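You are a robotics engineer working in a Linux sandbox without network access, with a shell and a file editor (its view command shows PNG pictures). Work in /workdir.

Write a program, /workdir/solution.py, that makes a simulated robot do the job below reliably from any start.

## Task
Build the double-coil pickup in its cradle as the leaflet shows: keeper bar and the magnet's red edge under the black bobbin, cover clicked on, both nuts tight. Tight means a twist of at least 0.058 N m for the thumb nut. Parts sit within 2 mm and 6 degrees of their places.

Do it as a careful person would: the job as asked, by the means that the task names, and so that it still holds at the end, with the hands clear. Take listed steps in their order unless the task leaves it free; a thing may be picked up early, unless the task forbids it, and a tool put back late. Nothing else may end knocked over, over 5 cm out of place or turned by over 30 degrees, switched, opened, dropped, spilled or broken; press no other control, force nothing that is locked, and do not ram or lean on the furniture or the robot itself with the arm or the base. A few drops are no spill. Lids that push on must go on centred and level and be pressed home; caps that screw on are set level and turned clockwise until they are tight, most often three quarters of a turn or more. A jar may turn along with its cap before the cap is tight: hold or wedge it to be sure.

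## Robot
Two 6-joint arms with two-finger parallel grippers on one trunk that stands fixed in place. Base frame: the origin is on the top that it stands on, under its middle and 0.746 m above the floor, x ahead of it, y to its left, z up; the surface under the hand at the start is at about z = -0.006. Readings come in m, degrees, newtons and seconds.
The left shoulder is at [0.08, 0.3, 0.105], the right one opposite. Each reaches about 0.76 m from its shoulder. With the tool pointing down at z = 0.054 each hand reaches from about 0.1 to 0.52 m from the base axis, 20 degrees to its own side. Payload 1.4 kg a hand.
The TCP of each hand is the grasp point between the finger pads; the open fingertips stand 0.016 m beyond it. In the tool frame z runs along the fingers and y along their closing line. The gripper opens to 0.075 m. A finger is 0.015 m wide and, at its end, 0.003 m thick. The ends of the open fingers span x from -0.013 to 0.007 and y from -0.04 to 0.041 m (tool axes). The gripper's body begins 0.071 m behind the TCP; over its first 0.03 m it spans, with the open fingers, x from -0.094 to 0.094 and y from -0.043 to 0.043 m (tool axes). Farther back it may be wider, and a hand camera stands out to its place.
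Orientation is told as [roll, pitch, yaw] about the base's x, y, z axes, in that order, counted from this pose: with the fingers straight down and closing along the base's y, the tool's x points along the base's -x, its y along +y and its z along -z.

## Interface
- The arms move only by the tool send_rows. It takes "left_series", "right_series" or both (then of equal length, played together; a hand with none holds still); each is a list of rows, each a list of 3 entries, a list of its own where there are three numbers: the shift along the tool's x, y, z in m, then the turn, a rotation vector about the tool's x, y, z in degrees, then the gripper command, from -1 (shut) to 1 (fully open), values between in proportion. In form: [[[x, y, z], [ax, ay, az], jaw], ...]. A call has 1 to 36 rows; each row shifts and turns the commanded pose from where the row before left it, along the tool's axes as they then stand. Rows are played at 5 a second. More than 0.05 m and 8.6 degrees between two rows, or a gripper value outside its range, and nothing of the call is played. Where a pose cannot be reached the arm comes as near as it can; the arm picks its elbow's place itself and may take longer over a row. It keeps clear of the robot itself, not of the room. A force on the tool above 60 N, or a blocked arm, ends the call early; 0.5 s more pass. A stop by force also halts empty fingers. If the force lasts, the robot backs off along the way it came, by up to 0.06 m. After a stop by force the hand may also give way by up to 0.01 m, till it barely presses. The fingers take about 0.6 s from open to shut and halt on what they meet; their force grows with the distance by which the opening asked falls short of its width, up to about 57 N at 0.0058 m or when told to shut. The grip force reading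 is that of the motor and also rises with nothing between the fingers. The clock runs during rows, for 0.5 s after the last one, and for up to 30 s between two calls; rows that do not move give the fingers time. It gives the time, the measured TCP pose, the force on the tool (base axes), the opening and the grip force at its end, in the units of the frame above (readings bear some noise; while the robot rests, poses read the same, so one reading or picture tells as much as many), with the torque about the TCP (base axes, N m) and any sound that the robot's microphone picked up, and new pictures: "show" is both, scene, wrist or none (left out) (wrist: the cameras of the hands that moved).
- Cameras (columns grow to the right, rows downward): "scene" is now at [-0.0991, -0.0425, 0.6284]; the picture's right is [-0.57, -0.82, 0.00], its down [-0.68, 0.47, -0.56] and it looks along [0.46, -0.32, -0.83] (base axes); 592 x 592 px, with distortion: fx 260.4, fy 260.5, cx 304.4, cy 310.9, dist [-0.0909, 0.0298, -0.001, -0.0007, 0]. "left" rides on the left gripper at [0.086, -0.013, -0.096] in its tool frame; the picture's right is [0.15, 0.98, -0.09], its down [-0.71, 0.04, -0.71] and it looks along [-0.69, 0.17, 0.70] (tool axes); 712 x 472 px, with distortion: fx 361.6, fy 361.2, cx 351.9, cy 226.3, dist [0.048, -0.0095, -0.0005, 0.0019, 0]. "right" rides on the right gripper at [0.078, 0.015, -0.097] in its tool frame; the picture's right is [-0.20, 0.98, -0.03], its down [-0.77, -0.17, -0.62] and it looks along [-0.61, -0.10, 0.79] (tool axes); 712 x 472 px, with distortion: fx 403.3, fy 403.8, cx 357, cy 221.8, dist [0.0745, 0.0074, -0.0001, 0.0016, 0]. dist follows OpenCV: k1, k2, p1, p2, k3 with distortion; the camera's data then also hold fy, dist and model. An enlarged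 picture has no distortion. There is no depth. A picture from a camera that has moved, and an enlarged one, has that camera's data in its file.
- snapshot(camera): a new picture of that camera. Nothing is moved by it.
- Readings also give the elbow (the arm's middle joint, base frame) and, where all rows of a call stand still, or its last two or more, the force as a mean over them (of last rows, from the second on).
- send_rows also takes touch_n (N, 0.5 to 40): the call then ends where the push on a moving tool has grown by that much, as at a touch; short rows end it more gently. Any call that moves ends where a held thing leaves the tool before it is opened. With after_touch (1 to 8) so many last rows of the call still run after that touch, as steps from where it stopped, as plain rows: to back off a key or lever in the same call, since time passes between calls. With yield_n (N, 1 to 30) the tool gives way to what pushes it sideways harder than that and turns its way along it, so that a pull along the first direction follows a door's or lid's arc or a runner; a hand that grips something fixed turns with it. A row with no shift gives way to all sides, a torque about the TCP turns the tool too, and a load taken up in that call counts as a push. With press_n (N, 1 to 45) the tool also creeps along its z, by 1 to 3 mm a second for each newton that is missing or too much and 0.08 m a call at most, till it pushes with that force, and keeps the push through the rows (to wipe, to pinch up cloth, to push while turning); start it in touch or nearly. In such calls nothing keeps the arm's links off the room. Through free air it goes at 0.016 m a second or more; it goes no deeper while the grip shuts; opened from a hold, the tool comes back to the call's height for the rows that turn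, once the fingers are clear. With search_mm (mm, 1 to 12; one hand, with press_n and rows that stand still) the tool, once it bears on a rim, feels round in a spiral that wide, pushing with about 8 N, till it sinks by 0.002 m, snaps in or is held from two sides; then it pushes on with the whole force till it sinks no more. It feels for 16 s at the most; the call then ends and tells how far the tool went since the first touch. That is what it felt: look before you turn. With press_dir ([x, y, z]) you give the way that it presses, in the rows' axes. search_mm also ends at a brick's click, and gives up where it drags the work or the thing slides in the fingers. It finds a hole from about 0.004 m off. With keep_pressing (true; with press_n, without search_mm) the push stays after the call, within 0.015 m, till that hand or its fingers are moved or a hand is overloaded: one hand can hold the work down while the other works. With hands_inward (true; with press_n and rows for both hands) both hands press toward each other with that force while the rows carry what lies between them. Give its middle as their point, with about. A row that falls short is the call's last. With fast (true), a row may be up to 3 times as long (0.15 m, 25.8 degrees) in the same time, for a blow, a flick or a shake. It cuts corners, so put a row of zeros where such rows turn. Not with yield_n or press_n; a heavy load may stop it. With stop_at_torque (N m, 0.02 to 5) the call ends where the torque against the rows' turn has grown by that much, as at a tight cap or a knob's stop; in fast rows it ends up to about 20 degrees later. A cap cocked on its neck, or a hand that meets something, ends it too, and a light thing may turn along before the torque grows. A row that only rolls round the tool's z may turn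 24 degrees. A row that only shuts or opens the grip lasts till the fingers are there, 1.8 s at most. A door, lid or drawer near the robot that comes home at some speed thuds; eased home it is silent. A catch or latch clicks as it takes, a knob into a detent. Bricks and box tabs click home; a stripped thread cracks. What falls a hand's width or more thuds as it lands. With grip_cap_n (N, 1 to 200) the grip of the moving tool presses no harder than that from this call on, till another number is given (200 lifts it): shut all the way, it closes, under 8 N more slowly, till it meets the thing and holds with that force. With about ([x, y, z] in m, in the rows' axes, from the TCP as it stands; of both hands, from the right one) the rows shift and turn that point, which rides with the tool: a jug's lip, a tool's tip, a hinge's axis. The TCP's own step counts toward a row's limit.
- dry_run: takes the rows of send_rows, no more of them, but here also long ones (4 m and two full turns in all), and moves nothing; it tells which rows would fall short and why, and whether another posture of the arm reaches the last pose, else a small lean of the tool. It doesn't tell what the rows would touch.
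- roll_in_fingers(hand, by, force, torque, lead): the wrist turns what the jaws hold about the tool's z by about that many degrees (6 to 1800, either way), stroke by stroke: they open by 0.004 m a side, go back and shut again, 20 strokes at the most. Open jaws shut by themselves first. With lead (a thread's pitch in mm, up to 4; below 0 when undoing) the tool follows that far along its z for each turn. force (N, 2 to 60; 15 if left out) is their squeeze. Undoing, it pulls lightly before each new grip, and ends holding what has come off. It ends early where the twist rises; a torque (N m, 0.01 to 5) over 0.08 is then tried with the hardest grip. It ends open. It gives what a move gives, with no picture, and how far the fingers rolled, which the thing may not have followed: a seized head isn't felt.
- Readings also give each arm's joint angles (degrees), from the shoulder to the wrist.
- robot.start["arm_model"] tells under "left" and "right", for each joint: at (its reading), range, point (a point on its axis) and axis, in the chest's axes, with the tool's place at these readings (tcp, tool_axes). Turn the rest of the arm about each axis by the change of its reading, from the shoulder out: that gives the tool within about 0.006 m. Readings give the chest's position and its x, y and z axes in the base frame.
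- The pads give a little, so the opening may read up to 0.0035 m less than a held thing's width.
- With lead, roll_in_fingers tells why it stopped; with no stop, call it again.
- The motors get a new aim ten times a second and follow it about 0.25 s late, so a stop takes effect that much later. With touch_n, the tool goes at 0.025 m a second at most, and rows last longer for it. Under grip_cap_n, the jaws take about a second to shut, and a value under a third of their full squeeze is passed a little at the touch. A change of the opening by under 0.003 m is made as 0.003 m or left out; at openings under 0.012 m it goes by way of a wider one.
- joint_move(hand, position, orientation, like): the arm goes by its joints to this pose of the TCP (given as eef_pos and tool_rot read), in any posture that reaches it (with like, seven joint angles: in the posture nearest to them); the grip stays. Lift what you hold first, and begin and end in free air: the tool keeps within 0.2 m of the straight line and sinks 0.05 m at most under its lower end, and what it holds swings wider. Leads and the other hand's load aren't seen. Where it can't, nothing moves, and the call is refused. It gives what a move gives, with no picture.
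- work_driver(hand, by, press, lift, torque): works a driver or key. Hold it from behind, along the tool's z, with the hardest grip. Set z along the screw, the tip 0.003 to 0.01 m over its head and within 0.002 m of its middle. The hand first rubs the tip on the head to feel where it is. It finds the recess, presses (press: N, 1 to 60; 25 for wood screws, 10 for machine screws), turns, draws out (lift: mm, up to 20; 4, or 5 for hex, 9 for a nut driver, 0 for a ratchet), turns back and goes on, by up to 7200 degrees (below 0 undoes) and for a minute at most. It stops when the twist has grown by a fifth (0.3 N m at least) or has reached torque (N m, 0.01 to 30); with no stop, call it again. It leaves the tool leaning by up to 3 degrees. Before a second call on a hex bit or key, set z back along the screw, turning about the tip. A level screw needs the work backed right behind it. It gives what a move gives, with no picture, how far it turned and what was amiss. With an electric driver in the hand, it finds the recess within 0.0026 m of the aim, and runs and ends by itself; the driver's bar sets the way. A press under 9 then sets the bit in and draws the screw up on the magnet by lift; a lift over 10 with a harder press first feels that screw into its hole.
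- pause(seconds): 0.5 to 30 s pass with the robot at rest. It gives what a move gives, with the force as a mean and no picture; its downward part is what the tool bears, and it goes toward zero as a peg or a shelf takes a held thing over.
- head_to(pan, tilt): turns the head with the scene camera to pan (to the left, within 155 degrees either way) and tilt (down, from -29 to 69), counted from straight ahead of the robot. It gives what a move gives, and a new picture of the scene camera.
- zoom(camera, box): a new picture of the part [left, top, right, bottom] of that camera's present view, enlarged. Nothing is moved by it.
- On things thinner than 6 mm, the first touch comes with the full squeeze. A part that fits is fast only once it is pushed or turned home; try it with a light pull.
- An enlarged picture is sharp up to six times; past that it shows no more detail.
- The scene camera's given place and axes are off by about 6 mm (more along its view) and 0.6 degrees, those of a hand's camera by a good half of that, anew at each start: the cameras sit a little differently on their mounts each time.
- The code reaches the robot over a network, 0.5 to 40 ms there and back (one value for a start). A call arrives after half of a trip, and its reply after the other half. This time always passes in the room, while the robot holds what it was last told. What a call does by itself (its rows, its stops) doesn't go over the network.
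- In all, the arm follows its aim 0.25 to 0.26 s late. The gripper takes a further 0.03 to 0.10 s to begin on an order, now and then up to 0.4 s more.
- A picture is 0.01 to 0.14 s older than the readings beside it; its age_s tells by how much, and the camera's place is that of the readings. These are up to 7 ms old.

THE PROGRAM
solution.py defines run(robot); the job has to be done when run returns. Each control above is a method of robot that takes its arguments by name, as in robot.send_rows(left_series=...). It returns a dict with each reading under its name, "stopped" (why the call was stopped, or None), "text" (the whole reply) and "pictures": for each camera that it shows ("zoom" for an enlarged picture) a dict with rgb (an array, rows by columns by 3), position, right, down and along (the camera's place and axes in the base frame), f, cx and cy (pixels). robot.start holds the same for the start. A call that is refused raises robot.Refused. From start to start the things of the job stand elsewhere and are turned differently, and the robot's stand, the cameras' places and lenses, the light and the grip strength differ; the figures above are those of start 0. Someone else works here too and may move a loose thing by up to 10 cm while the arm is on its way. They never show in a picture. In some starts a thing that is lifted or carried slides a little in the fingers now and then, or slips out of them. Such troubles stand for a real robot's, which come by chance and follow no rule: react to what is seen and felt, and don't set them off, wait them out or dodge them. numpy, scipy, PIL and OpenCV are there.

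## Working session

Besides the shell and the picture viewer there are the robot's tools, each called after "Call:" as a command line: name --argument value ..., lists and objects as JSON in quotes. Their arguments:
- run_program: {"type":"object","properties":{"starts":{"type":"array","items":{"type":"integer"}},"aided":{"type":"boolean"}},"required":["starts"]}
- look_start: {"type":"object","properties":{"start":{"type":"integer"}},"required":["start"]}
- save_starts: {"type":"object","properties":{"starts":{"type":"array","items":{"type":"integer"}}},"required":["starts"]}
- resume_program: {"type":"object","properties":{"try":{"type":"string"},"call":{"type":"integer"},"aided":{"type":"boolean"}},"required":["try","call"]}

Start 0 reads:
t: 0.0
left_eef_pos: [0.3961, 0.2965, 0.1173]
left_tool_rot: [-0.2, 1.0, 0.0]
left_contact_force: [-0.5, -0.9, 0.8]
left_ft_torque: [0.0, -0.02, 0.02]
left_gripper_width: 0.075
left_finger_force: 0.1
left_joint angles: [0.4, 25.2, 0.0, 75.6, 80.2, 89.8, 0.4]
left_elbow: [0.192, 0.2989, 0.3438]
right_eef_pos: [0.3974, -0.2968, 0.1216]
right_tool_rot: [0.3, 1.4, 0.8]
right_contact_force: [0.3, 0.0, 0.1]
right_ft_torque: [0.0, 0.01, -0.01]
right_gripper_width: 0.075
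right_finger_force: 0.1
right_joint angles: [0.4, 26.0, 0.0, 73.6, 81.8, 89.7, -0.3]
right_elbow: [0.1959, -0.2989, 0.3421]
chest position: [-0.0001, -0.0001, 0.1051]
chest axes: [[1.0, 0.0, 0.0], [0.0, 1.0, 0.0], [0.0, 0.0, 1.0]]
head pan, tilt: [-34.9, 56.1]
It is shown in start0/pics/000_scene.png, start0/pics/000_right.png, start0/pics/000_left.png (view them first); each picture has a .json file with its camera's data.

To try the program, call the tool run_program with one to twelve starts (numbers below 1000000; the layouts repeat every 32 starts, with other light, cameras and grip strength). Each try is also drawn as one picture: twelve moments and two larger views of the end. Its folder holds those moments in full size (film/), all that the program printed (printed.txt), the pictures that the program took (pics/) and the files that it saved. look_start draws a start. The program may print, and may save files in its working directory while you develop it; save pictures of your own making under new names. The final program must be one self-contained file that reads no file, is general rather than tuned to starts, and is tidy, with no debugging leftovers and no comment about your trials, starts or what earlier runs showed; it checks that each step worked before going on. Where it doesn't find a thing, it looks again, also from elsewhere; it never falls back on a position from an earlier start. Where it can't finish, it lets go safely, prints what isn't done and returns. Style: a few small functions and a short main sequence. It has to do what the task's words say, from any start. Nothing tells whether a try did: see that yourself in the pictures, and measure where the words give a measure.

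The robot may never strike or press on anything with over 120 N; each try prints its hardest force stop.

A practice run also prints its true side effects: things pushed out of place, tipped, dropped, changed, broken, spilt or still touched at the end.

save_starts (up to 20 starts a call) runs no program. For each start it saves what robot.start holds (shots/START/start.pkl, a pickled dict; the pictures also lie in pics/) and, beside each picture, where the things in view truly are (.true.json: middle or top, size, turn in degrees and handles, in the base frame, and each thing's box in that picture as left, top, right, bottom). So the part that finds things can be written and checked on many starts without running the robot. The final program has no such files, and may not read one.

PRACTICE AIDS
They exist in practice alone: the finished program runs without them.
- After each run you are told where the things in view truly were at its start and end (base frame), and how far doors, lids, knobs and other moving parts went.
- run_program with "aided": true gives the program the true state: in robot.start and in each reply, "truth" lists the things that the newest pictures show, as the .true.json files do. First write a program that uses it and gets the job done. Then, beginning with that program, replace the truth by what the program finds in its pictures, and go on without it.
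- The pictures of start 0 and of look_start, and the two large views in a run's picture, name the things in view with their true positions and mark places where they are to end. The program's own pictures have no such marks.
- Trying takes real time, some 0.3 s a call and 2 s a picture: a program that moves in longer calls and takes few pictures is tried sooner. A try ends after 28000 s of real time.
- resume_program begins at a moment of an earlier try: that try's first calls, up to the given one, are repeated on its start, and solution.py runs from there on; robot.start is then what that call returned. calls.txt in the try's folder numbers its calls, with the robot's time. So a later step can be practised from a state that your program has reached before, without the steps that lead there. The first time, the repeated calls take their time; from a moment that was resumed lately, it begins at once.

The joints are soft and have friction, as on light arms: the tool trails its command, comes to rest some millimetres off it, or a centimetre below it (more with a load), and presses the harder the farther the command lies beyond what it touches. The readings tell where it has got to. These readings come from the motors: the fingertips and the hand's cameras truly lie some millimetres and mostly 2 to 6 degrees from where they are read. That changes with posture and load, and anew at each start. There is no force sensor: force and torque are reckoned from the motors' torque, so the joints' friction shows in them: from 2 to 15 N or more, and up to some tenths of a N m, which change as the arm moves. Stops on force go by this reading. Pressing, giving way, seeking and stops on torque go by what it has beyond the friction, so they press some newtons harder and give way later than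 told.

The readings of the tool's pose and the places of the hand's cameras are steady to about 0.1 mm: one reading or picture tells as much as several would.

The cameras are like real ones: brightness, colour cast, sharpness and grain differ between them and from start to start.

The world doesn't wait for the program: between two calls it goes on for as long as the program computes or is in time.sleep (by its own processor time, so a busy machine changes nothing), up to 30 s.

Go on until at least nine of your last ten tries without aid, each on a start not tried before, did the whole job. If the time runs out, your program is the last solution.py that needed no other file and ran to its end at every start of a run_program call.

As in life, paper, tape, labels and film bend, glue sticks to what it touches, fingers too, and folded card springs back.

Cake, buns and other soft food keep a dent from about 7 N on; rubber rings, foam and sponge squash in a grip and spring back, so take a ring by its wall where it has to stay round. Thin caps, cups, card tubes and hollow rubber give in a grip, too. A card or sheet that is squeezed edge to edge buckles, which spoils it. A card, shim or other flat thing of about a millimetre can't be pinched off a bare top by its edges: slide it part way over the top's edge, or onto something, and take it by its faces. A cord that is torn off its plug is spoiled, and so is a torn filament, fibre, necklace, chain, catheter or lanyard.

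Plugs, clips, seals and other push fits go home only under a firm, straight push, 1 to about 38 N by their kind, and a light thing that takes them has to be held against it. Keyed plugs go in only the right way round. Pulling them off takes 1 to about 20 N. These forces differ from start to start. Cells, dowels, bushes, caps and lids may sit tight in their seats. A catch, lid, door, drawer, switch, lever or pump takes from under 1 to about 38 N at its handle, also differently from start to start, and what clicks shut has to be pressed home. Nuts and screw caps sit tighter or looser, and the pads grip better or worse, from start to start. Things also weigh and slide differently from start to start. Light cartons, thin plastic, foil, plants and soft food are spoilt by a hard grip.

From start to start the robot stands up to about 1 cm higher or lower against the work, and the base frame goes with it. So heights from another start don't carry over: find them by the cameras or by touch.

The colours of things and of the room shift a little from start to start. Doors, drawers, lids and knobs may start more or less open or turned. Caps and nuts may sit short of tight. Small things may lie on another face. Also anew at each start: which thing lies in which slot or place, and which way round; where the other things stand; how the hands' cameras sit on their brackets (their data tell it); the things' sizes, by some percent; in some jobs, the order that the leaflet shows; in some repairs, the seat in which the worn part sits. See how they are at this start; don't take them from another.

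```bash
cd /workdir && ls -laR . | head -50 && cat start0/pics/*.json
```

```text
.:
total 16
drwxr-xr-x  4 agent agent 4096 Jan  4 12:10 .
drwxr-xr-x 22 root  root  4096 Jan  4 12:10 ..
drwxr-xr-x  2 agent agent 4096 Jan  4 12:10 pics
drwxr-xr-x  3 agent agent 4096 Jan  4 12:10 start0

./pics:
total 8
drwxr-xr-x 2 agent agent 4096 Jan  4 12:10 .
drwxr-xr-x 4 agent agent 4096 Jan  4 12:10 ..

./start0:
total 12
drwxr-xr-x 3 agent agent 4096 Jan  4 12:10 .
drwxr-xr-x 4 agent agent 4096 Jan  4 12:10 ..
drwxr-xr-x 2 agent agent 4096 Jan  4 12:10 pics

./start0/pics:
total 1324
drwxr-xr-x 2 agent agent   4096 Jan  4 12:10 .
drwxr-xr-x 3 agent agent   4096 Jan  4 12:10 ..
-rw-r--r-- 1 agent agent    274 Jan  1  1970 000_left.json
-rw-r--r-- 1 agent agent 374501 Jan  1  1970 000_left.png
-rw-r--r-- 1 agent agent    278 Jan  1  1970 000_right.json
-rw-r--r-- 1 agent agent 381572 Jan  1  1970 000_right.png
-rw-r--r-- 1 agent agent    280 Jan  1  1970 000_scene.json
-rw-r--r-- 1 agent agent 572546 Jan  1  1970 000_scene.png
{"position": [0.3124, 0.2839, 0.215], "right": [-0.1519, 0.9841, 0.0922], "down": [0.7201, 0.0463, 0.6923], "along": [0.677, 0.1715, -0.7156], "f": 361.6, "cx": 351.9, "cy": 226.3, "fy": 361.2, "dist": [0.048, -0.0095, -0.0005, 0.0019, 0], "model": "radial", "age_s": 0.021}{"position": [0.3216, -0.2835, 0.2213], "right": [0.1835, 0.9826, 0.0301], "down": [0.7845, -0.1649, 0.5979], "along": [0.5924, -0.0862, -0.8011], "f": 403.3, "cx": 357.0, "cy": 221.8, "fy": 403.8, "dist": [0.0745, 0.0074, -0.0001, 0.0016, 0], "model": "radial", "age_s": 0.042}{"position": [-0.0991, -0.0425, 0.6284], "right": [-0.5719, -0.8204, 0.0], "down": [-0.6806, 0.4744, -0.5584], "along": [0.4581, -0.3193, -0.8296], "f": 260.4, "cx": 304.4, "cy": 310.9, "fy": 260.5, "dist": [-0.0909,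 0.0298, -0.001, -0.0007, 0], "model": "radial", "age_s": 0.028}
```

View /workdir/start0/pics/000_scene.png

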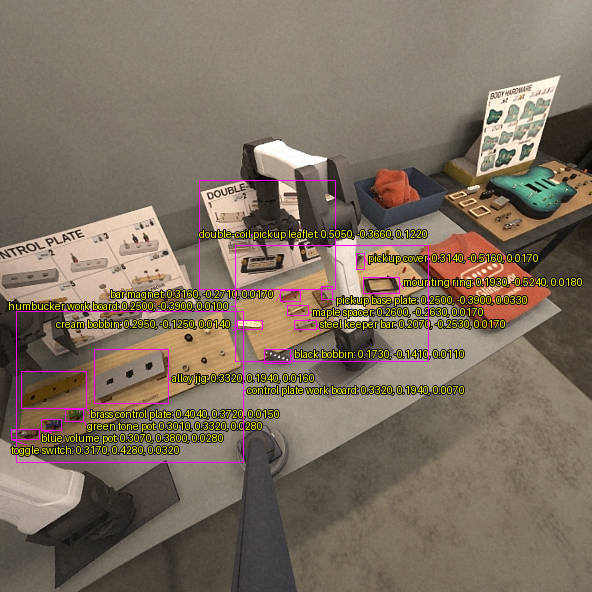

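View /workdir/start0/pics/000_right.png

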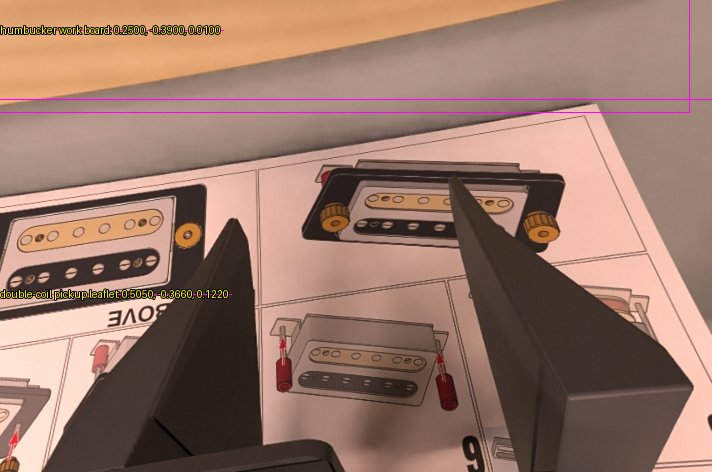

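View /workdir/start0/pics/000_left.png

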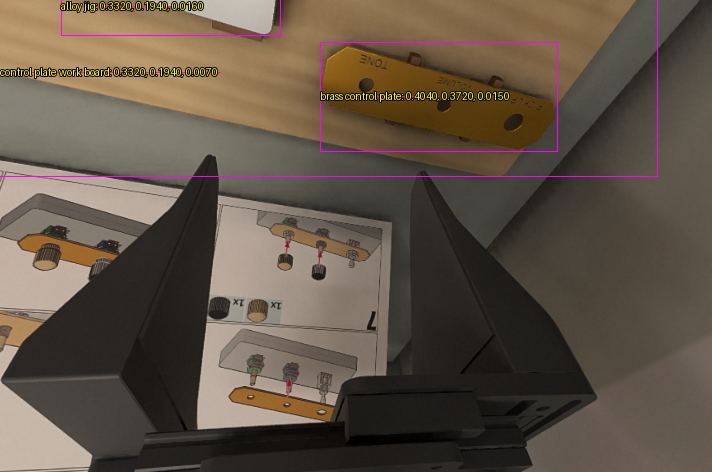

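Call:
save_starts --starts '[0,1,2,3,4,5,6,7,8,9,10,11,12,13,14,15]'

```text
shots/0: start.pkl, pics/000_scene.true.json, pics/000_right.true.json, pics/000_left.true.json
shots/1: start.pkl, pics/000_scene.true.json, pics/000_right.true.json, pics/000_left.true.json
shots/2: start.pkl, pics/000_scene.true.json, pics/000_right.true.json, pics/000_left.true.json
shots/3: start.pkl, pics/000_scene.true.json, pics/000_right.true.json, pics/000_left.true.json
shots/4: start.pkl, pics/000_scene.true.json, pics/000_right.true.json, pics/000_left.true.json
shots/5: start.pkl, pics/000_scene.true.json, pics/000_right.true.json, pics/000_left.true.json
shots/6: start.pkl, pics/000_scene.true.json, pics/000_right.true.json, pics/000_left.true.json
shots/7: start.pkl, pics/000_scene.true.json, pics/000_right.true.json, pics/000_left.true.json
shots/8: start.pkl, pics/000_scene.true.json, pics/000_right.true.json, pics/000_left.true.json
shots/9: start.pkl, pics/000_scene.true.json, pics/000_right.true.json, pics/000_left.true.json
shots/10: start.pkl, pics/000_scene.true.json, pics/000_right.true.json, pics/000_left.true.json
shots/11: start.pkl, pics/000_scene.true.json, pics/000_right.true.json, pics/000_left.true.json
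shots/12: start.pkl, pics/000_scene.true.json, pics/000_right.true.json, pics/000_left.true.json
shots/13: start.pkl, pics/000_scene.true.json, pics/000_right.true.json, pics/000_left.true.json
shots/14: start.pkl, pics/000_scene.true.json, pics/000_right.true.json, pics/000_left.true.json
shots/15: start.pkl, pics/000_scene.true.json, pics/000_right.true.json, pics/000_left.true.json
```

```bash
cd /workdir && ls -R shots | head -40; nproc; free -g; python3 -c "import cv2, scipy, numpy; print(cv2.__version__, scipy.__version__, numpy.__version__)"; pip list 2>/dev/null
```

```text
shots:
0
1
10
11
12
13
14
15
2
3
4
5
6
7
8
9

shots/0:
pics
start.pkl

shots/0/pics:
000_left.json
000_left.png
000_left.true.json
000_right.json
000_right.png
000_right.true.json
000_scene.json
000_scene.png
000_scene.true.json

shots/1:
pics
start.pkl

shots/1/pics:
000_left.json
000_left.png
2
               total        used        free      shared  buff/cache   available
Mem:               3           0           3           0           0           3
Swap:              0           0           0
4.12.0 1.16.1 2.3.5
```

View /workdir/shots/0/pics/000_scene.png

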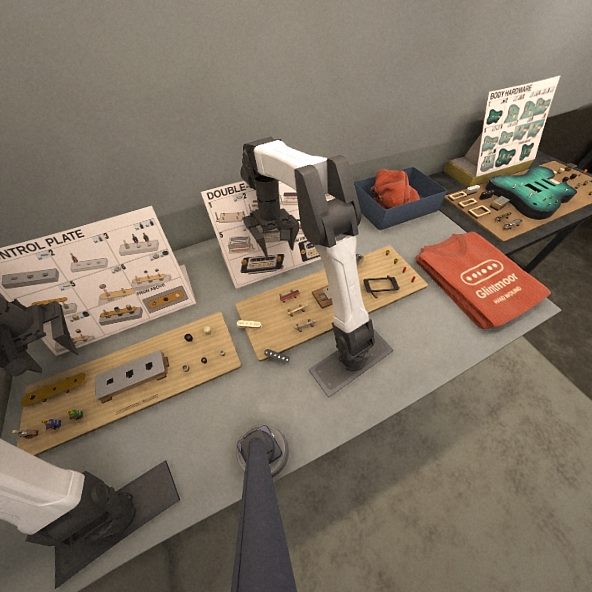

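```bash
cd /workdir && mkdir -p tmp && python3 -c "
import json,pickle
from PIL import Image
for s in range(16):
    d=pickle.load(open(f'shots/{s}/start.pkl','rb'))
    print('==',s,d['head pan, tilt'],d['right_eef_pos'],d['left_eef_pos'],d['chest position'])
    seen={}
    for c in ['scene','right','left']:
        for t in json.load(open(f'shots/{s}/pics/000_{c}.true.json'))['things']:
            seen[t['name']]=t
    for n,t in sorted(seen.items()):
        if any(k in n for k in ['pot','switch','jig','control']): continue
        print('  ',n.ljust(28),t.get('centre'),t.get('size'),t.get('yaw'),t.get('tilt'),t.get('foot_top_z'),[k for k in t if k not in ('name','centre','size','yaw','tilt','foot_top_z','box')])
W=Image.new('RGB',(592*3,592*2))
for i,s in enumerate(range(1,7)):
    W.paste(Image.open(f'shots/{s}/pics/000_scene.png'),((i%3)*592,(i//3)*592))
W.save('tmp/a.png')
"
```

```text
== 0 [-34.9, 56.1] [0.3974, -0.2968, 0.1216] [0.3961, 0.2965, 0.1173] [-0.0001, -0.0001, 0.1051]
   bar magnet                   [0.316, -0.271, 0.017] [0.061, 0.012, 0.003] 85.0 0 [0.016, 0.019] []
   black bobbin                 [0.173, -0.141, 0.011] [0.068, 0.018, 0.012] 41.0 25 [-0.007, 0.029] []
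   cream bobbin                 [0.295, -0.125, 0.014] [0.068, 0.018, 0.012] 50.0 0 [0.009, 0.02] []
   double-coil pickup leaflet   [0.505, -0.366, 0.122] [0.403, 0.185, 0.255] -99.0 0 [-0.006, 0.249] []
   humbucker work board         [0.25, -0.39, 0.01] [0.568, 0.203, 0.031] -98.0 0 [-0.006, 0.026] []
   maple spacer                 [0.26, -0.263, 0.017] [0.063, 0.005, 0.003] 84.0 0 [0.016, 0.019] []
   mounting ring                [0.193, -0.524, 0.018] [0.101, 0.051, 0.005] 61.0 0 [0.016, 0.021] []
   pickup base plate            [0.25, -0.39, 0.033] [0.096, 0.041, 0.029] -98.0 0 [0.019, 0.048] []
   pickup cover                 [0.314, -0.516, 0.017] [0.072, 0.041, 0.016] 110.0 0 [0.009, 0.025] []
   steel keeper bar             [0.207, -0.253, 0.017] [0.063, 0.005, 0.003] 77.0 0 [0.016, 0.019] []
== 1 [-40.7, 60.4] [0.3957, -0.2964, 0.1217] [0.3966, 0.2963, 0.1164] [-0.0, -0.0, 0.1049]
   bar magnet                   [0.287, -0.245, 0.017] [0.059, 0.012, 0.003] 62.0 0 [0.015, 0.018] []
   black bobbin                 [0.353, -0.119, 0.014] [0.066, 0.017, 0.011] 69.0 0 [0.008, 0.019] []
   cream bobbin                 [0.079, -0.101, 0.0] [0.066, 0.017, 0.011] -164.0 0 [-0.006, 0.006] []
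   double-coil pickup leaflet   [0.479, -0.473, 0.131] [0.433, 0.199, 0.274] -102.0 0 [-0.006, 0.268] []
   maple spacer                 [0.177, -0.225, 0.017] [0.061, 0.005, 0.003] -114.0 0 [0.015, 0.018] []
   mounting ring                [0.145, -0.488, 0.017] [0.098, 0.049, 0.005] 49.0 0 [0.015, 0.02] []
   pickup base plate            [0.208, -0.358, 0.032] [0.093, 0.039, 0.028] -101.0 0 [0.018, 0.046] []
   pickup cover                 [0.274, -0.47, 0.016] [0.069, 0.039, 0.016] 178.0 0 [0.008, 0.024] []
   steel keeper bar             [0.229, -0.234, 0.017] [0.061, 0.005, 0.003] -75.0 0 [0.015, 0.018] []
== 2 [-21.3, 49.0] [0.1888, -0.6277, 0.1203] [0.3967, 0.2963, 0.1179] [0.0001, -0.0001, 0.1052]
   bar magnet                   [0.384, -0.174, 0.013] [0.059, 0.012, 0.003] 77.0 0 [0.011, 0.014] []
   black bobbin                 [0.391, -0.011, -0.004] [0.066, 0.017, 0.011] -179.0 180 [-0.01, 0.002] []
   black dome knob              [0.337, 0.113, 0.021] [0.02, 0.019, 0.018] -80.0 0 [0.012, 0.03] []
   cream bobbin                 [0.143, -0.095, -0.004] [0.066, 0.017, 0.011] -8.0 0 [-0.01, 0.002] []
   cream dome knob              [0.346, 0.057, 0.021] [0.02, 0.019, 0.018] -80.0 0 [0.012, 0.03] []
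   folded red t-shirt           [0.314, -0.784, -0.001] [0.286, 0.372, 0.02] -81.0 0 [-0.013, 0.012] []
   large ring nut               [0.246, 0.129, 0.015] [0.019, 0.018, 0.006] -80.0 0 [0.012, 0.018] []
   maple spacer                 [0.324, -0.191, 0.013] [0.061, 0.005, 0.003] 90.0 0 [0.011, 0.014] []
   mounting ring                [0.333, -0.455, 0.013] [0.098, 0.049, 0.005] -101.0 0 [0.011, 0.016] []
   pickup cover                 [0.234, -0.292, 0.006] [0.069, 0.039, 0.016] 103.0 27 [-0.01, 0.022] []
   steel keeper bar             [0.275, -0.196, 0.013] [0.061, 0.005, 0.003] 96.0 0 [0.011, 0.014] []
== 3 [-23.4, 54.5] [0.1891, -0.6282, 0.1213] [0.3962, 0.2967, 0.1167] [-0.0, -0.0001, 0.1049]
   bar magnet                   [0.363, -0.177, 0.015] [0.058, 0.012, 0.003] 101.0 0 [0.014, 0.017] []
   black bobbin                 [0.424, -0.029, -0.001] [0.065, 0.017, 0.011] 97.0 180 [-0.007, 0.004] []
   black dome knob              [0.317, 0.121, 0.023] [0.02, 0.019, 0.018] -83.0 0 [0.014, 0.032] []
   cream bobbin                 [0.309, -0.036, 0.012] [0.065, 0.017, 0.011] 40.0 0 [0.007, 0.018] []
   cream dome knob              [0.324, 0.066, 0.023] [0.02, 0.019, 0.018] -83.0 0 [0.014, 0.032] []
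   folded red t-shirt           [0.27, -0.774, 0.002] [0.286, 0.372, 0.02] -84.0 0 [-0.01, 0.015] []
   large ring nut               [0.23, 0.14, 0.017] [0.019, 0.018, 0.006] -83.0 0 [0.014, 0.02] []
   maple spacer                 [0.259, -0.189, 0.015] [0.06, 0.005, 0.003] -76.0 0 [0.014, 0.017] []
   mounting ring                [0.305, -0.441, 0.016] [0.097, 0.048, 0.005] -101.0 0 [0.014, 0.018] []
   pickup cover                 [0.23, -0.462, 0.008] [0.068, 0.039, 0.016] 91.0 22 [-0.007, 0.022] []
   steel keeper bar             [0.311, -0.177, 0.015] [0.06, 0.005, 0.003] 86.0 0 [0.014, 0.017] []
== 4 [-16.5, 64.1] [0.3976, -0.2969, 0.1257] [0.3927, 0.2966, 0.1115] [0.0001, -0.0001, 0.105]
   bar magnet                   [0.367, -0.025, 0.016] [0.061, 0.012, 0.003] -106.0 0 [0.014, 0.017] []
   black bobbin                 [0.414, 0.108, 0.013] [0.069, 0.018, 0.012] 42.0 0 [0.007, 0.019] []
   black dome knob              [0.367, 0.27, 0.022] [0.019, 0.018, 0.017] -92.0 0 [0.013, 0.03] []
   cream bobbin                 [0.31, 0.122, 0.013] [0.069, 0.018, 0.012] -173.0 0 [0.007, 0.019] []
   cream dome knob              [0.365, 0.216, 0.022] [0.019, 0.018, 0.017] -92.0 0 [0.013, 0.03] []
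   large ring nut               [0.285, 0.302, 0.016] [0.018, 0.018, 0.006] -92.0 0 [0.013, 0.019] []
   maple spacer                 [0.315, -0.024, 0.016] [0.063, 0.006, 0.003] 119.0 0 [0.014, 0.017] []
   mounting ring                [0.271, -0.296, 0.017] [0.102, 0.051, 0.005] -87.0 0 [0.014, 0.019] []
   pickup cover                 [0.404, -0.118, 0.015] [0.072, 0.041, 0.017] 70.0 0 [0.007, 0.024] []
   small black ring nut         [0.284, 0.252, 0.016] [0.015, 0.014, 0.006] -92.0 0 [0.013, 0.019] []
   small silver ring nut        [0.282, 0.201, 0.016] [0.015, 0.014, 0.006] -92.0 0 [0.013, 0.019] []
   steel keeper bar             [0.257, -0.024, 0.016] [0.063, 0.006, 0.003] -80.0 0 [0.014, 0.017] []
   thumb nut                    [0.374, -0.401, 0.019] [0.013, 0.012, 0.01] 15.0 0 [0.014, 0.024] []
== 5 [-43.4, 52.8] [0.0861, -0.6408, 0.1264] [0.3977, 0.2965, 0.1144] [-0.0001, -0.0, 0.1051]
   bar magnet                   [0.289, -0.185, 0.016] [0.061, 0.012, 0.003] -89.0 0 [0.015, 0.018] []
   black bobbin                 [0.155, -0.088, 0.013] [0.068, 0.018, 0.012] 124.0 0 [0.008, 0.019] []
   black dome knob              [0.305, 0.096, 0.025] [0.021, 0.02, 0.019] -95.0 0 [0.015, 0.034] []
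   cream bobbin                 [0.209, -0.035, 0.013] [0.068, 0.018, 0.012] -32.0 0 [0.008, 0.019] []
   folded red t-shirt           [0.069, -0.76, 0.002] [0.286, 0.372, 0.02] -96.0 0 [-0.01, 0.015] []
   height sleeve                [0.184, -0.553, 0.022] [0.008, 0.008, 0.015] -95.0 0 [0.015, 0.03] []
   maple spacer                 [0.179, -0.173, 0.016] [0.063, 0.005, 0.003] -100.0 0 [0.015, 0.018] []
   mounting ring                [0.173, -0.455, 0.017] [0.101, 0.051, 0.005] -82.0 0 [0.015, 0.02] []
   pickup cover                 [0.3, -0.273, 0.016] [0.072, 0.041, 0.016] -4.0 0 [0.008, 0.024] []
   steel keeper bar             [0.238, -0.184, 0.016] [0.063, 0.005, 0.003] -104.0 0 [0.015, 0.018] []
== 6 [-9.4, 65.1] [0.3966, -0.2967, 0.1211] [0.3941, 0.2964, 0.1162] [0.0001, 0.0001, 0.105]
   bar magnet                   [0.335, 0.028, 0.019] [0.063, 0.013, 0.003] 120.0 0 [0.017, 0.02] []
   black bobbin                 [0.332, 0.128, 0.016] [0.071, 0.019, 0.012] -161.0 0 [0.01, 0.022] []
   black dome knob              [0.295, 0.306, 0.026] [0.021, 0.02, 0.019] -84.0 0 [0.017, 0.035] []
   cream bobbin                 [0.152, 0.146, 0.012] [0.071, 0.019, 0.012] -153.0 20 [-0.006, 0.03] []
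   cream dome knob              [0.301, 0.248, 0.026] [0.021, 0.02, 0.019] -84.0 0 [0.017, 0.035] []
   height sleeve                [0.253, -0.369, 0.025] [0.008, 0.008, 0.016] -84.0 0 [0.017, 0.033] []
   large ring nut               [0.204, 0.328, 0.02] [0.02, 0.019, 0.006] -84.0 0 [0.017, 0.023] []
   maple spacer                 [0.275, 0.025, 0.019] [0.066, 0.006, 0.003] 96.0 0 [0.017, 0.02] []
   mounting ring                [0.264, -0.263, 0.02] [0.106, 0.053, 0.005] 92.0 0 [0.017, 0.022] []
   pickup cover                 [0.149, -0.1, 0.011] [0.075, 0.042, 0.017] 23.0 12 [-0.005, 0.027] []
   small black ring nut         [0.209, 0.274, 0.02] [0.016, 0.015, 0.006] -84.0 0 [0.017, 0.023] []
   small silver ring nut        [0.215, 0.22, 0.02] [0.016, 0.015, 0.006] -84.0 0 [0.017, 0.023] []
   steel keeper bar             [0.225, 0.022, 0.019] [0.066, 0.006, 0.003] 110.0 0 [0.017, 0.02] []
   thumb nut                    [0.392, -0.354, 0.022] [0.013, 0.012, 0.011] -78.0 0 [0.017, 0.028] []
== 7 [-37.4, 56.4] [0.3984, -0.2963, 0.1212] [0.3955, 0.2967, 0.1165] [-0.0002, 0.0001, 0.1052]
   bar magnet                   [0.36, -0.226, 0.016] [0.058, 0.012, 0.003] 101.0 0 [0.014, 0.018] []
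   black bobbin                 [0.2, -0.096, 0.012] [0.066, 0.017, 0.011] -158.0 24 [-0.007, 0.031] []
   black dome knob              [0.334, 0.064, 0.025] [0.021, 0.02, 0.019] -87.0 0 [0.016, 0.034] []
   cream bobbin                 [0.375, -0.086, 0.013] [0.066, 0.017, 0.011] -107.0 0 [0.008, 0.019] []
   double-coil pickup leaflet   [0.554, -0.354, 0.128] [0.424, 0.194, 0.268] -92.0 0 [-0.006, 0.262] []
   humbucker work board         [0.314, -0.353, 0.009] [0.544, 0.194, 0.03] -87.0 0 [-0.006, 0.024] []
   maple spacer                 [0.299, -0.224, 0.016] [0.06, 0.005, 0.003] 104.0 0 [0.014, 0.018] []
   mounting ring                [0.28, -0.496, 0.017] [0.097, 0.049, 0.005] 104.0 0 [0.014, 0.019] []
   pickup base plate            [0.314, -0.353, 0.031] [0.092, 0.039, 0.028] -87.0 0 [0.017, 0.046] []
   pickup cover                 [0.173, -0.495, 0.002] [0.069, 0.039, 0.016] 59.0 0 [-0.006, 0.01] []
   steel keeper bar             [0.251, -0.232, 0.016] [0.06, 0.005, 0.003] -82.0 0 [0.014, 0.018] []
== 8 [-15.5, 56.8] [0.3966, -0.2963, 0.1213] [0.3959, 0.2963, 0.1167] [0.0, 0.0001, 0.1052]
   bar magnet                   [0.356, -0.018, 0.022] [0.06, 0.012, 0.003] 96.0 0 [0.02, 0.023] []
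   black bobbin                 [0.283, 0.082, 0.019] [0.067, 0.018, 0.012] 64.0 0 [0.013, 0.025] []
   black dome knob              [0.342, 0.284, 0.027] [0.019, 0.018, 0.017] -89.0 0 [0.019, 0.036] []
   cream bobbin                 [0.217, 0.121, 0.019] [0.067, 0.018, 0.012] 89.0 0 [0.013, 0.025] []
   cream dome knob              [0.343, 0.231, 0.027] [0.019, 0.018, 0.017] -89.0 0 [0.019, 0.036] []
   large ring nut               [0.262, 0.311, 0.022] [0.018, 0.017, 0.006] -89.0 0 [0.019, 0.024] []
   maple spacer                 [0.303, -0.022, 0.022] [0.062, 0.005, 0.003] 120.0 0 [0.02, 0.023] []
   mounting ring                [0.276, -0.289, 0.023] [0.1, 0.05, 0.005] -113.0 0 [0.02, 0.025] []
   pickup base plate            [0.311, -0.148, 0.038] [0.095, 0.04, 0.029] -89.0 0 [0.023, 0.052] []
   pickup cover                 [0.179, -0.142, 0.015] [0.071, 0.04, 0.016] -5.0 12 [-0.001, 0.031] []
   small silver ring nut        [0.263, 0.214, 0.022] [0.014, 0.014, 0.006] -89.0 0 [0.019, 0.024] []
   steel keeper bar             [0.248, -0.014, 0.022] [0.062, 0.005, 0.003] -91.0 0 [0.02, 0.023] []
   thumb nut                    [0.38, -0.387, 0.025] [0.012, 0.012, 0.01] 3.0 0 [0.02, 0.03] []
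== 9 [-39.5, 61.5] [0.3968, -0.297, 0.1216] [0.3968, 0.2964, 0.1165] [0.0001, 0.0001, 0.105]
   bar magnet                   [0.331, -0.213, 0.02] [0.062, 0.012, 0.003] -114.0 0 [0.018, 0.021] []
   black bobbin                 [0.223, -0.086, 0.017] [0.069, 0.018, 0.012] 76.0 0 [0.011, 0.023] []
   cream bobbin                 [0.342, -0.052, 0.017] [0.069, 0.018, 0.012] 81.0 0 [0.011, 0.023] []
   double-coil pickup leaflet   [0.51, -0.453, 0.12] [0.39, 0.179, 0.247] -97.0 0 [-0.004, 0.243] []
   humbucker work board         [0.261, -0.332, 0.012] [0.575, 0.205, 0.032] -99.0 0 [-0.004, 0.028] []
   maple spacer                 [0.221, -0.193, 0.02] [0.064, 0.006, 0.003] 83.0 0 [0.018, 0.021] []
   mounting ring                [0.191, -0.471, 0.021] [0.103, 0.051, 0.005] -114.0 0 [0.018, 0.023] []
   pickup base plate            [0.261, -0.332, 0.036] [0.098, 0.041, 0.03] -99.0 0 [0.021, 0.051] []
   pickup cover                 [0.375, -0.359, 0.013] [0.073, 0.041, 0.017] -99.0 27 [-0.004, 0.03] []
   steel keeper bar             [0.278, -0.201, 0.02] [0.064, 0.006, 0.003] 89.0 0 [0.018, 0.021] []
== 10 [-36.8, 58.3] [0.3976, -0.2966, 0.1215] [0.3971, 0.2969, 0.1187] [0.0, 0.0, 0.105]
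   bar magnet                   [0.312, -0.211, 0.019] [0.06, 0.012, 0.003] 80.0 0 [0.017, 0.02] []
   black bobbin                 [0.332, -0.087, 0.016] [0.067, 0.018, 0.011] -5.0 0 [0.01, 0.022] []
   cream bobbin                 [0.159, -0.062, 0.009] [0.067, 0.018, 0.011] -50.0 16 [-0.005, 0.024] []
   double-coil pickup leaflet   [0.52, -0.398, 0.14] [0.455, 0.209, 0.287] -100.0 0 [-0.004, 0.283] []
   humbucker work board         [0.237, -0.331, 0.012] [0.558, 0.199, 0.031] -100.0 0 [-0.004, 0.027] []
   maple spacer                 [0.255, -0.2, 0.019] [0.062, 0.005, 0.003] 85.0 0 [0.017, 0.02] []
   mounting ring                [0.169, -0.462, 0.02] [0.1, 0.05, 0.005] 74.0 0 [0.017, 0.022] []
   pickup base plate            [0.237, -0.331, 0.035] [0.095, 0.04, 0.029] -100.0 0 [0.02, 0.049] []
   pickup cover                 [0.293, -0.412, 0.018] [0.07, 0.04, 0.016] 115.0 0 [0.01, 0.026] []
   steel keeper bar             [0.202, -0.191, 0.019] [0.062, 0.005, 0.003] 90.0 0 [0.017, 0.02] []
== 11 [-10.7, 63.2] [0.3955, -0.2969, 0.1218] [0.3873, 0.2209, 0.1242] [-0.0, -0.0, 0.105]
   bar magnet                   [0.349, 0.028, 0.013] [0.059, 0.012, 0.003] -69.0 0 [0.011, 0.015] []
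   black bobbin                 [0.373, 0.188, -0.001] [0.066, 0.018, 0.011] 112.0 90 [-0.01, 0.008] []
   black dome knob              [0.265, 0.314, 0.019] [0.019, 0.018, 0.017] -77.0 0 [0.011, 0.028] []
   cream bobbin                 [0.19, 0.103, 0.01] [0.066, 0.018, 0.011] -156.0 0 [0.004, 0.016] []
   cream dome knob              [0.277, 0.262, 0.019] [0.019, 0.018, 0.017] -77.0 0 [0.011, 0.028] []
   height sleeve                [0.359, -0.347, 0.019] [0.008, 0.007, 0.015] -77.0 0 [0.011, 0.026] []
   humbucker work board         [0.326, -0.112, 0.006] [0.552, 0.197, 0.03] -77.0 0 [-0.009, 0.021] []
   maple spacer                 [0.239, -0.004, 0.013] [0.061, 0.005, 0.003] 102.0 0 [0.011, 0.015] []
   mounting ring                [0.322, -0.255, 0.014] [0.099, 0.049, 0.005] 109.0 0 [0.011, 0.016] []
   pickup base plate            [0.326, -0.112, 0.029] [0.094, 0.039, 0.029] -77.0 0 [0.014, 0.043] []
   pickup cover                 [0.221, -0.094, 0.012] [0.07, 0.039, 0.016] -126.0 0 [0.004, 0.02] []
   small silver ring nut        [0.202, 0.227, 0.013] [0.014, 0.014, 0.006] -77.0 0 [0.011, 0.016] []
   steel keeper bar             [0.296, 0.01, 0.013] [0.061, 0.005, 0.003] -88.0 0 [0.011, 0.015] []
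   thumb nut                    [0.444, -0.327, 0.016] [0.012, 0.012, 0.01] -71.0 0 [0.011, 0.021] []
== 12 [-31.5, 51.8] [0.1887, -0.6277, 0.1209] [0.3975, 0.2965, 0.1194] [-0.0001, -0.0, 0.1049]
   bar magnet                   [0.342, -0.214, 0.016] [0.059, 0.012, 0.003] -100.0 0 [0.014, 0.017] []
   black bobbin                 [0.512, -0.101, -0.001] [0.067, 0.018, 0.011] -167.0 0 [-0.007, 0.005] []
   cream bobbin                 [0.29, -0.074, 0.013] [0.067, 0.018, 0.011] 1.0 0 [0.007, 0.019] []
   folded red t-shirt           [0.19, -0.815, 0.023] [0.286, 0.372, 0.02] -86.0 0 [0.013, 0.033] []
   height sleeve                [0.292, -0.582, 0.021] [0.008, 0.008, 0.015] -87.0 0 [0.014, 0.029] []
   maple spacer                 [0.285, -0.217, 0.016] [0.061, 0.005, 0.003] -101.0 0 [0.014, 0.017] []
   mounting ring                [0.264, -0.487, 0.017] [0.099, 0.049, 0.005] -91.0 0 [0.014, 0.019] []
   pickup cover                 [0.199, -0.518, 0.011] [0.07, 0.04, 0.016] 82.0 22 [-0.007, 0.028] []
   steel keeper bar             [0.232, -0.219, 0.016] [0.061, 0.005, 0.003] -82.0 0 [0.014, 0.017] []
   thumb nut                    [0.379, -0.577, 0.019] [0.012, 0.012, 0.01] 163.0 0 [0.014, 0.024] []
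== 13 [-35.5, 55.5] [0.1885, -0.628, 0.1209] [0.3969, 0.297, 0.1162] [-0.0, 0.0002, 0.105]
   bar magnet                   [0.338, -0.181, 0.018] [0.059, 0.012, 0.003] -76.0 0 [0.016, 0.02] []
   black bobbin                 [0.166, -0.051, 0.004] [0.066, 0.018, 0.011] 63.0 90 [-0.005, 0.013] []
   black dome knob              [0.326, 0.117, 0.024] [0.019, 0.018, 0.017] -89.0 0 [0.016, 0.033] []
   cream bobbin                 [0.285, -0.065, 0.015] [0.066, 0.018, 0.011] -47.0 0 [0.01, 0.021] []
   folded red t-shirt           [0.18, -0.772, 0.005] [0.286, 0.372, 0.02] -91.0 0 [-0.008, 0.017] []
   height sleeve                [0.275, -0.548, 0.024] [0.008, 0.007, 0.015] -89.0 0 [0.016, 0.031] []
   maple spacer                 [0.285, -0.184, 0.018] [0.061, 0.005, 0.003] -87.0 0 [0.016, 0.02] []
   mounting ring                [0.258, -0.447, 0.019] [0.099, 0.049, 0.005] 104.0 0 [0.016, 0.021] []
   pickup cover                 [0.176, -0.418, 0.012] [0.07, 0.039, 0.016] -76.0 25 [-0.004, 0.028] []
   steel keeper bar             [0.235, -0.186, 0.018] [0.061, 0.005, 0.003] -94.0 0 [0.016, 0.02] []
== 14 [-5.1, 54.3] [0.3962, -0.2966, 0.1216] [0.398, 0.2962, 0.1048] [-0.0001, -0.0, 0.1049]
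   bar magnet                   [0.312, 0.061, 0.017] [0.057, 0.012, 0.003] -88.0 0 [0.015, 0.019] []
   black bobbin                 [0.136, 0.127, 0.004] [0.065, 0.017, 0.011] -84.0 90 [-0.005, 0.012] []
   black dome knob              [0.257, 0.36, 0.025] [0.02, 0.019, 0.018] -81.0 0 [0.016, 0.033] []
   cream bobbin                 [0.23, 0.197, 0.014] [0.065, 0.017, 0.011] 11.0 0 [0.009, 0.02] []
   cream dome knob              [0.266, 0.306, 0.025] [0.02, 0.019, 0.018] -81.0 0 [0.016, 0.033] []
   double-coil pickup leaflet   [0.538, -0.08, 0.119] [0.392, 0.18, 0.248] -81.0 0 [-0.005, 0.243] []
   maple spacer                 [0.211, 0.043, 0.017] [0.059, 0.005, 0.003] 93.0 0 [0.015, 0.019] []
   mounting ring                [0.268, -0.201, 0.018] [0.096, 0.048, 0.005] 121.0 0 [0.015, 0.02] []
   pickup base plate            [0.286, -0.065, 0.032] [0.091, 0.038, 0.028] -81.0 0 [0.018, 0.046] []
   pickup cover                 [0.173, -0.229, 0.003] [0.068, 0.038, 0.016] 15.0 0 [-0.005, 0.011] []
   small black ring nut         [0.179, 0.325, 0.019] [0.015, 0.014, 0.006] -81.0 0 [0.016, 0.022] []
   small silver ring nut        [0.187, 0.275, 0.019] [0.015, 0.014, 0.006] -81.0 0 [0.016, 0.022] []
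   steel keeper bar             [0.258, 0.054, 0.017] [0.059, 0.005, 0.003] -81.0 0 [0.015, 0.019] []
   thumb nut                    [0.384, -0.282, 0.02] [0.012, 0.011, 0.01] 101.0 0 [0.015, 0.025] []
== 15 [-39.4, 56.6] [0.3977, -0.2969, 0.1252] [0.3962, 0.2967, 0.1208] [0.0001, -0.0, 0.1051]
   bar magnet                   [0.3, -0.219, 0.016] [0.058, 0.012, 0.003] 91.0 0 [0.015, 0.018] []
   black bobbin                 [0.333, -0.112, 0.013] [0.065, 0.017, 0.011] 85.0 0 [0.008, 0.019] []
   cream bobbin                 [0.16, -0.065, 0.009] [0.065, 0.017, 0.011] -179.0 17 [-0.006, 0.025] []
   double-coil pickup leaflet   [0.491, -0.432, 0.127] [0.419, 0.192, 0.265] -92.0 0 [-0.006, 0.259] []
   humbucker work board         [0.227, -0.336, 0.009] [0.54, 0.193, 0.03] -100.0 0 [-0.006, 0.024] []
   maple spacer                 [0.193, -0.201, 0.016] [0.06, 0.005, 0.003] -97.0 0 [0.015, 0.018] []
   mounting ring                [0.162, -0.468, 0.017] [0.096, 0.048, 0.005] -86.0 0 [0.015, 0.02] []
   pickup base plate            [0.227, -0.336, 0.032] [0.092, 0.039, 0.028] -100.0 0 [0.018, 0.046] []
   pickup cover                 [0.293, -0.392, 0.016] [0.068, 0.039, 0.016] 120.0 0 [0.008, 0.024] []
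   steel keeper bar             [0.247, -0.216, 0.016] [0.06, 0.005, 0.003] 73.0 0 [0.015, 0.018] []
```

View /workdir/tmp/a.png

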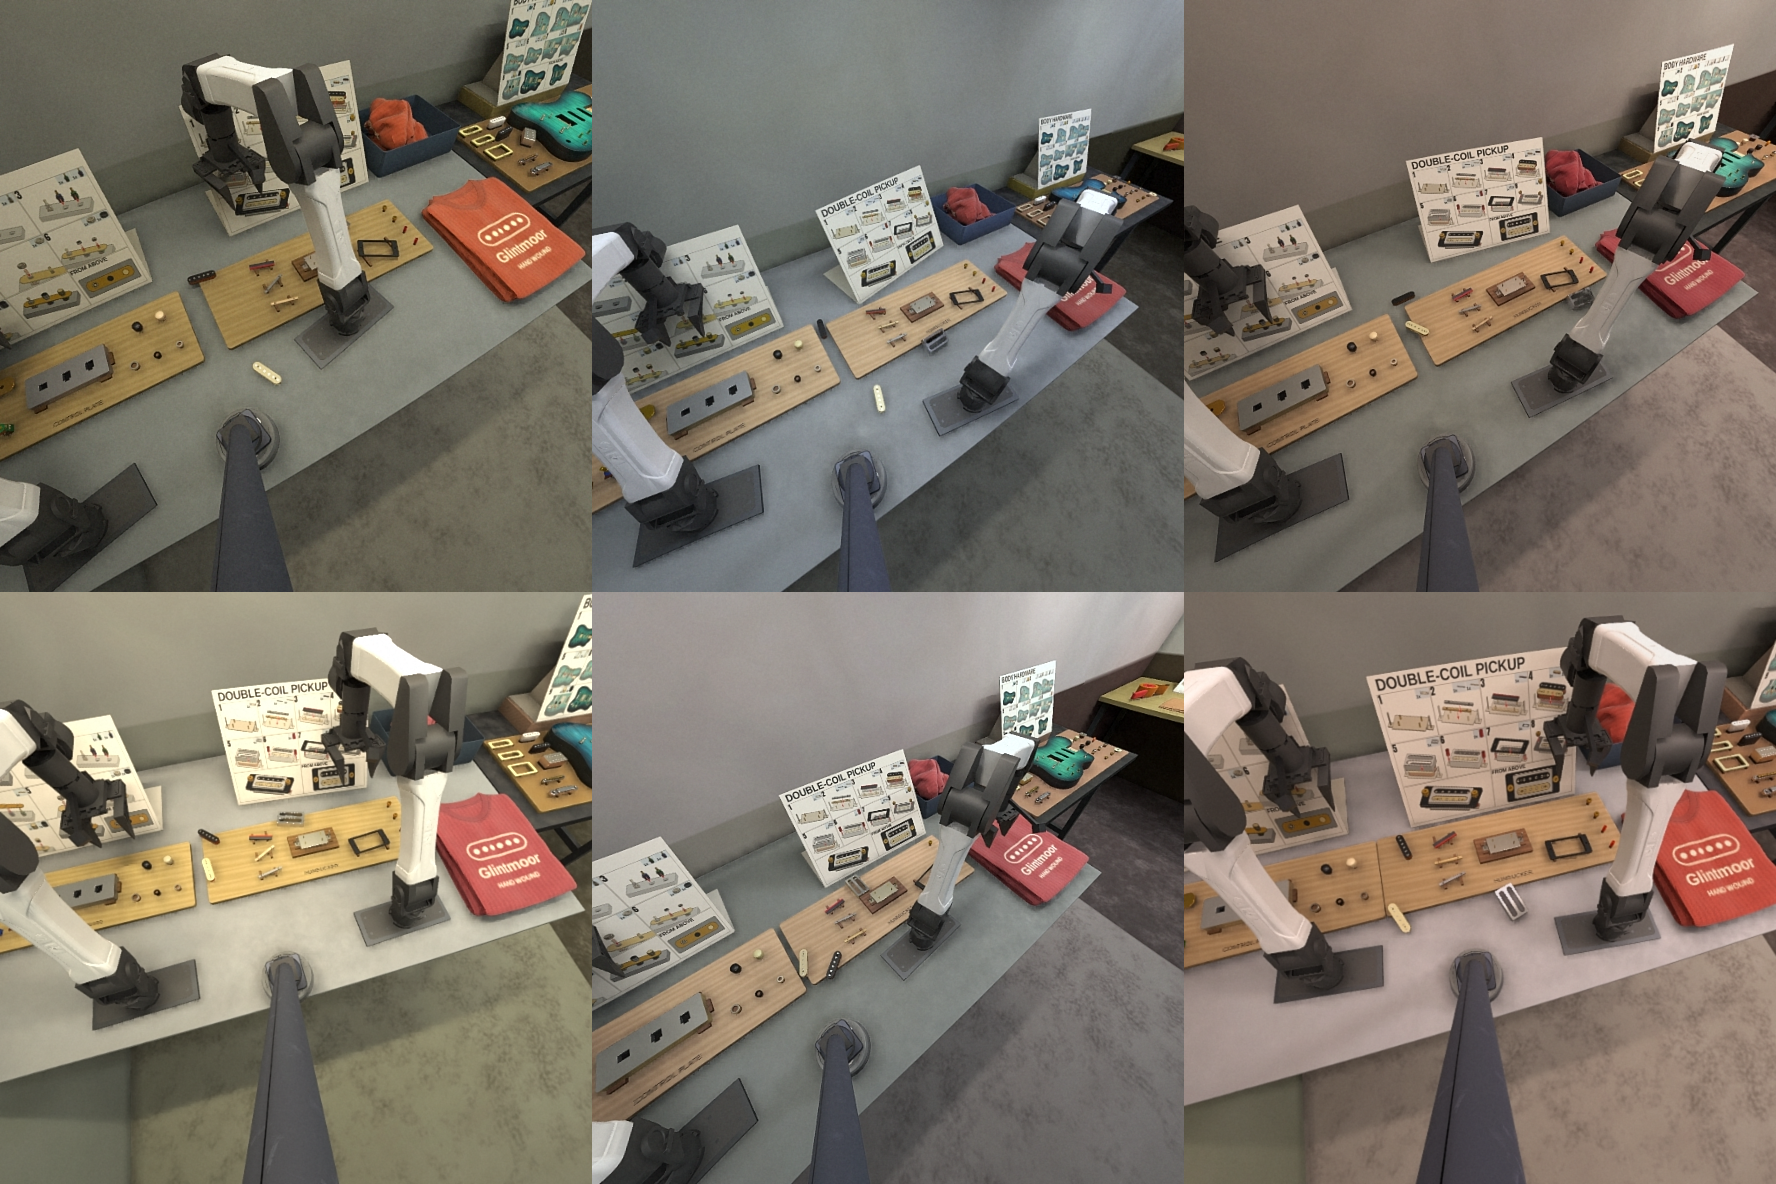

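```bash
cd /workdir && cat > solution.py <<'EOF'
import numpy as np, json
from PIL import Image
def run(robot):
    print(json.dumps(robot.start.get('truth')))
    r=robot.zoom(camera='scene', box=[215,130,375,270])
    print(r['text']); print({k:v for k,v in r['pictures']['zoom'].items() if k!='rgb'}, r['pictures']['zoom']['rgb'].shape)
    r=robot.zoom(camera='scene', box=[220,150,300,230])
    r=robot.zoom(camera='scene', box=[285,140,365,220])
    r=robot.zoom(camera='scene', box=[240,190,370,260])
    r=robot.zoom(camera='scene', box=[200,220,430,380])
    r=robot.zoom(camera='scene', box=[255,260,355,340])
    r=robot.zoom(camera='scene', box=[335,235,425,320])
    print(r['text'])
EOF
```

```text
(no output)
```

Call:
run_program --starts '[3]' --aided true

```text
start 3: the program ran to its end; ended at 0 s after 7 calls; force stops 0; side effects: none; picture: runs/002_start3/film.png
truly, at the start (base frame, m): maple spacer middle [0.259, -0.189, 0.015], turned -76.0 degrees; steel keeper bar middle [0.311, -0.177, 0.015], turned 86.0 degrees; bar magnet middle [0.363, -0.177, 0.015], turned 101.0 degrees; black bobbin middle [0.424, -0.029, -0.001], turned 97.0 degrees; cream bobbin middle [0.309, -0.036, 0.012], turned 40.0 degrees; mounting ring middle [0.305, -0.441, 0.016], turned -101.0 degrees; pickup cover middle [0.23, -0.462, 0.008], turned 91.0 degrees; control plate leaflet middle [0.509, 0.313, 0.117], turned -83.0 degrees; alloy jig middle [0.257, 0.282, 0.016], turned -83.0 degrees; control plate work board middle [0.257, 0.282, 0.007], turned -83.0 degrees; folded red t-shirt middle [0.254, -0.781, 0.023], turned -82.0 degrees; folded red t-shirt middle [0.27, -0.774, 0.002], turned -84.0 degrees; black dome knob middle [0.317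, 0.121, 0.023], turned -83.0 degrees; brass control plate middle [0.281, 0.482, 0.015], turned -83.0 degrees; large ring nut middle [0.23, 0.14, 0.017], turned -83.0 degrees; cream dome knob middle [0.324, 0.066, 0.023], turned -83.0 degrees
truly, at the end (base frame, m): maple spacer middle [0.259, -0.189, 0.015], turned -76.0 degrees; steel keeper bar middle [0.311, -0.177, 0.015], turned 86.0 degrees; bar magnet middle [0.363, -0.177, 0.015], turned 101.0 degrees; black bobbin middle [0.424, -0.029, -0.001], turned 97.0 degrees; cream bobbin middle [0.309, -0.036, 0.012], turned 40.0 degrees; mounting ring middle [0.305, -0.441, 0.016], turned -101.0 degrees; height sleeve middle [0.297, -0.542, 0.021], turned -83.0 degrees; height sleeve middle [0.339, -0.537, 0.021], turned -83.0 degrees; pickup cover middle [0.23, -0.462, 0.008], turned 91.0 degrees; thumb nut middle [0.381, -0.532, 0.018], turned -99.0 degrees; thumb nut middle [0.424, -0.526, 0.018], turned 27.0 degrees; control plate leaflet middle [0.509, 0.313, 0.117], turned -83.0 degrees; alloy jig middle [0.257, 0.282, 0.016], turned -83.0 degrees; control plate work board middle [0.257, 0.282, 0.007], turned -83.0 degrees; folded red t-shirt middle [0.254, -0.781, 0.023], turned -82.0 degrees; folded red t-shirt middle [0.27, -0.774, 0.002], turned -84.0 degrees
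": [0.06, 0.005, 0.003], "yaw": 86.0, "tilt": 0, "foot_top_z": [0.014, 0.017]}, {"name": "bar magnet", "centre": [0.363, -0.177, 0.015], "size": [0.058, 0.012, 0.003], "yaw": 101.0, "tilt": 0, "foot_top_z": [0.014, 0.017]}, {"name": "black bobbin", "centre": [0.424, -0.029, -0.001], "size": [0.065, 0.017, 0.011], "yaw": 97.0, "tilt": 180, "foot_top_z": [-0.007, 0.004]}, {"name": "cream bobbin", "centre": [0.309, -0.036, 0.012], "size": [0.065, 0.017, 0.011], "yaw": 40.0, "tilt": 0, "foot_top_z": [0.007, 0.018]}, {"name": "mounting ring", "centre": [0.305, -0.441, 0.016], "size": [0.097, 0.048, 0.005], "yaw": -101.0, "tilt": 0, "foot_top_z": [0.014, 0.018]}, {"name": "pickup cover", "centre": [0.23, -0.462, 0.008], "size": [0.068, 0.039, 0.016], "yaw": 91.0, "tilt": 22, "foot_top_z": [-0.007, 0.022]}, {"name": "control plate leaflet", "centre": [0.509, 0.313, 0.117], "size": [0.393, 0.18, 0.248], "yaw": -83.0, "tilt": 0, "foot_top_z": [-0.007, 0.242]}, {"name": "alloy jig", "centre": [0.257, 0.282, 0.016], "size": [0.177, 0.069, 0.019], "yaw": -83.0, "tilt": 0, "foot_top_z": [0.007, 0.026]}, {"name": "control plate work board", "centre": [0.257, 0.282, 0.007], "size": [0.55, 0.197, 0.028], "yaw": -83.0, "tilt": 0, "foot_top_z": [-0.007, 0.021]}, {"name": "folded red t-shirt", "centre": [0.254, -0.781, 0.023], "size": [0.286, 0.372, 0.02], "yaw": -82.0, "tilt": 0, "foot_top_z": [0.013, 0.032]}, {"name": "folded red t-shirt", "centre": [0.27, -0.774, 0.002], "size": [0.286, 0.372, 0.02], "yaw": -84.0, "tilt": 0, "foot_top_z": [-0.01, 0.015]}, {"name": "black dome knob", "centre": [0.317, 0.121, 0.023], "size": [0.02, 0.019, 0.018], "yaw": -83.0, "tilt": 0, "foot_top_z": [0.014, 0.032]}, {"name": "brass control plate", "centre": [0.281, 0.482, 0.015], "size": [0.153, 0.035,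 0.002], "yaw": -83.0, "tilt": 0, "foot_top_z": [0.014, 0.016]}, {"name": "large ring nut", "centre": [0.23, 0.14, 0.017], "size": [0.019, 0.018, 0.006], "yaw": -83.0, "tilt": 0, "foot_top_z": [0.014, 0.02]}, {"name": "cream dome knob", "centre": [0.324, 0.066, 0.023], "size": [0.02, 0.019, 0.018], "yaw": -83.0, "tilt": 0, "foot_top_z": [0.014, 0.032]}]
3.59 times; it has an f, cx and cy of its own
{'position': array([-0.0902, -0.0302,  0.6305]), 'right': array([-0.3966, -0.918 ,  0.    ]), 'down': array([-0.7472,  0.3229, -0.5809]), 'along': array([ 0.5333, -0.2304, -0.814 ]), 'f': 1068.7, 'cx': 304.8, 'cy': 678.4, 'age_s': 0.088} (592, 592, 3)
6.43 times; it has an f, cx and cy of its own
```

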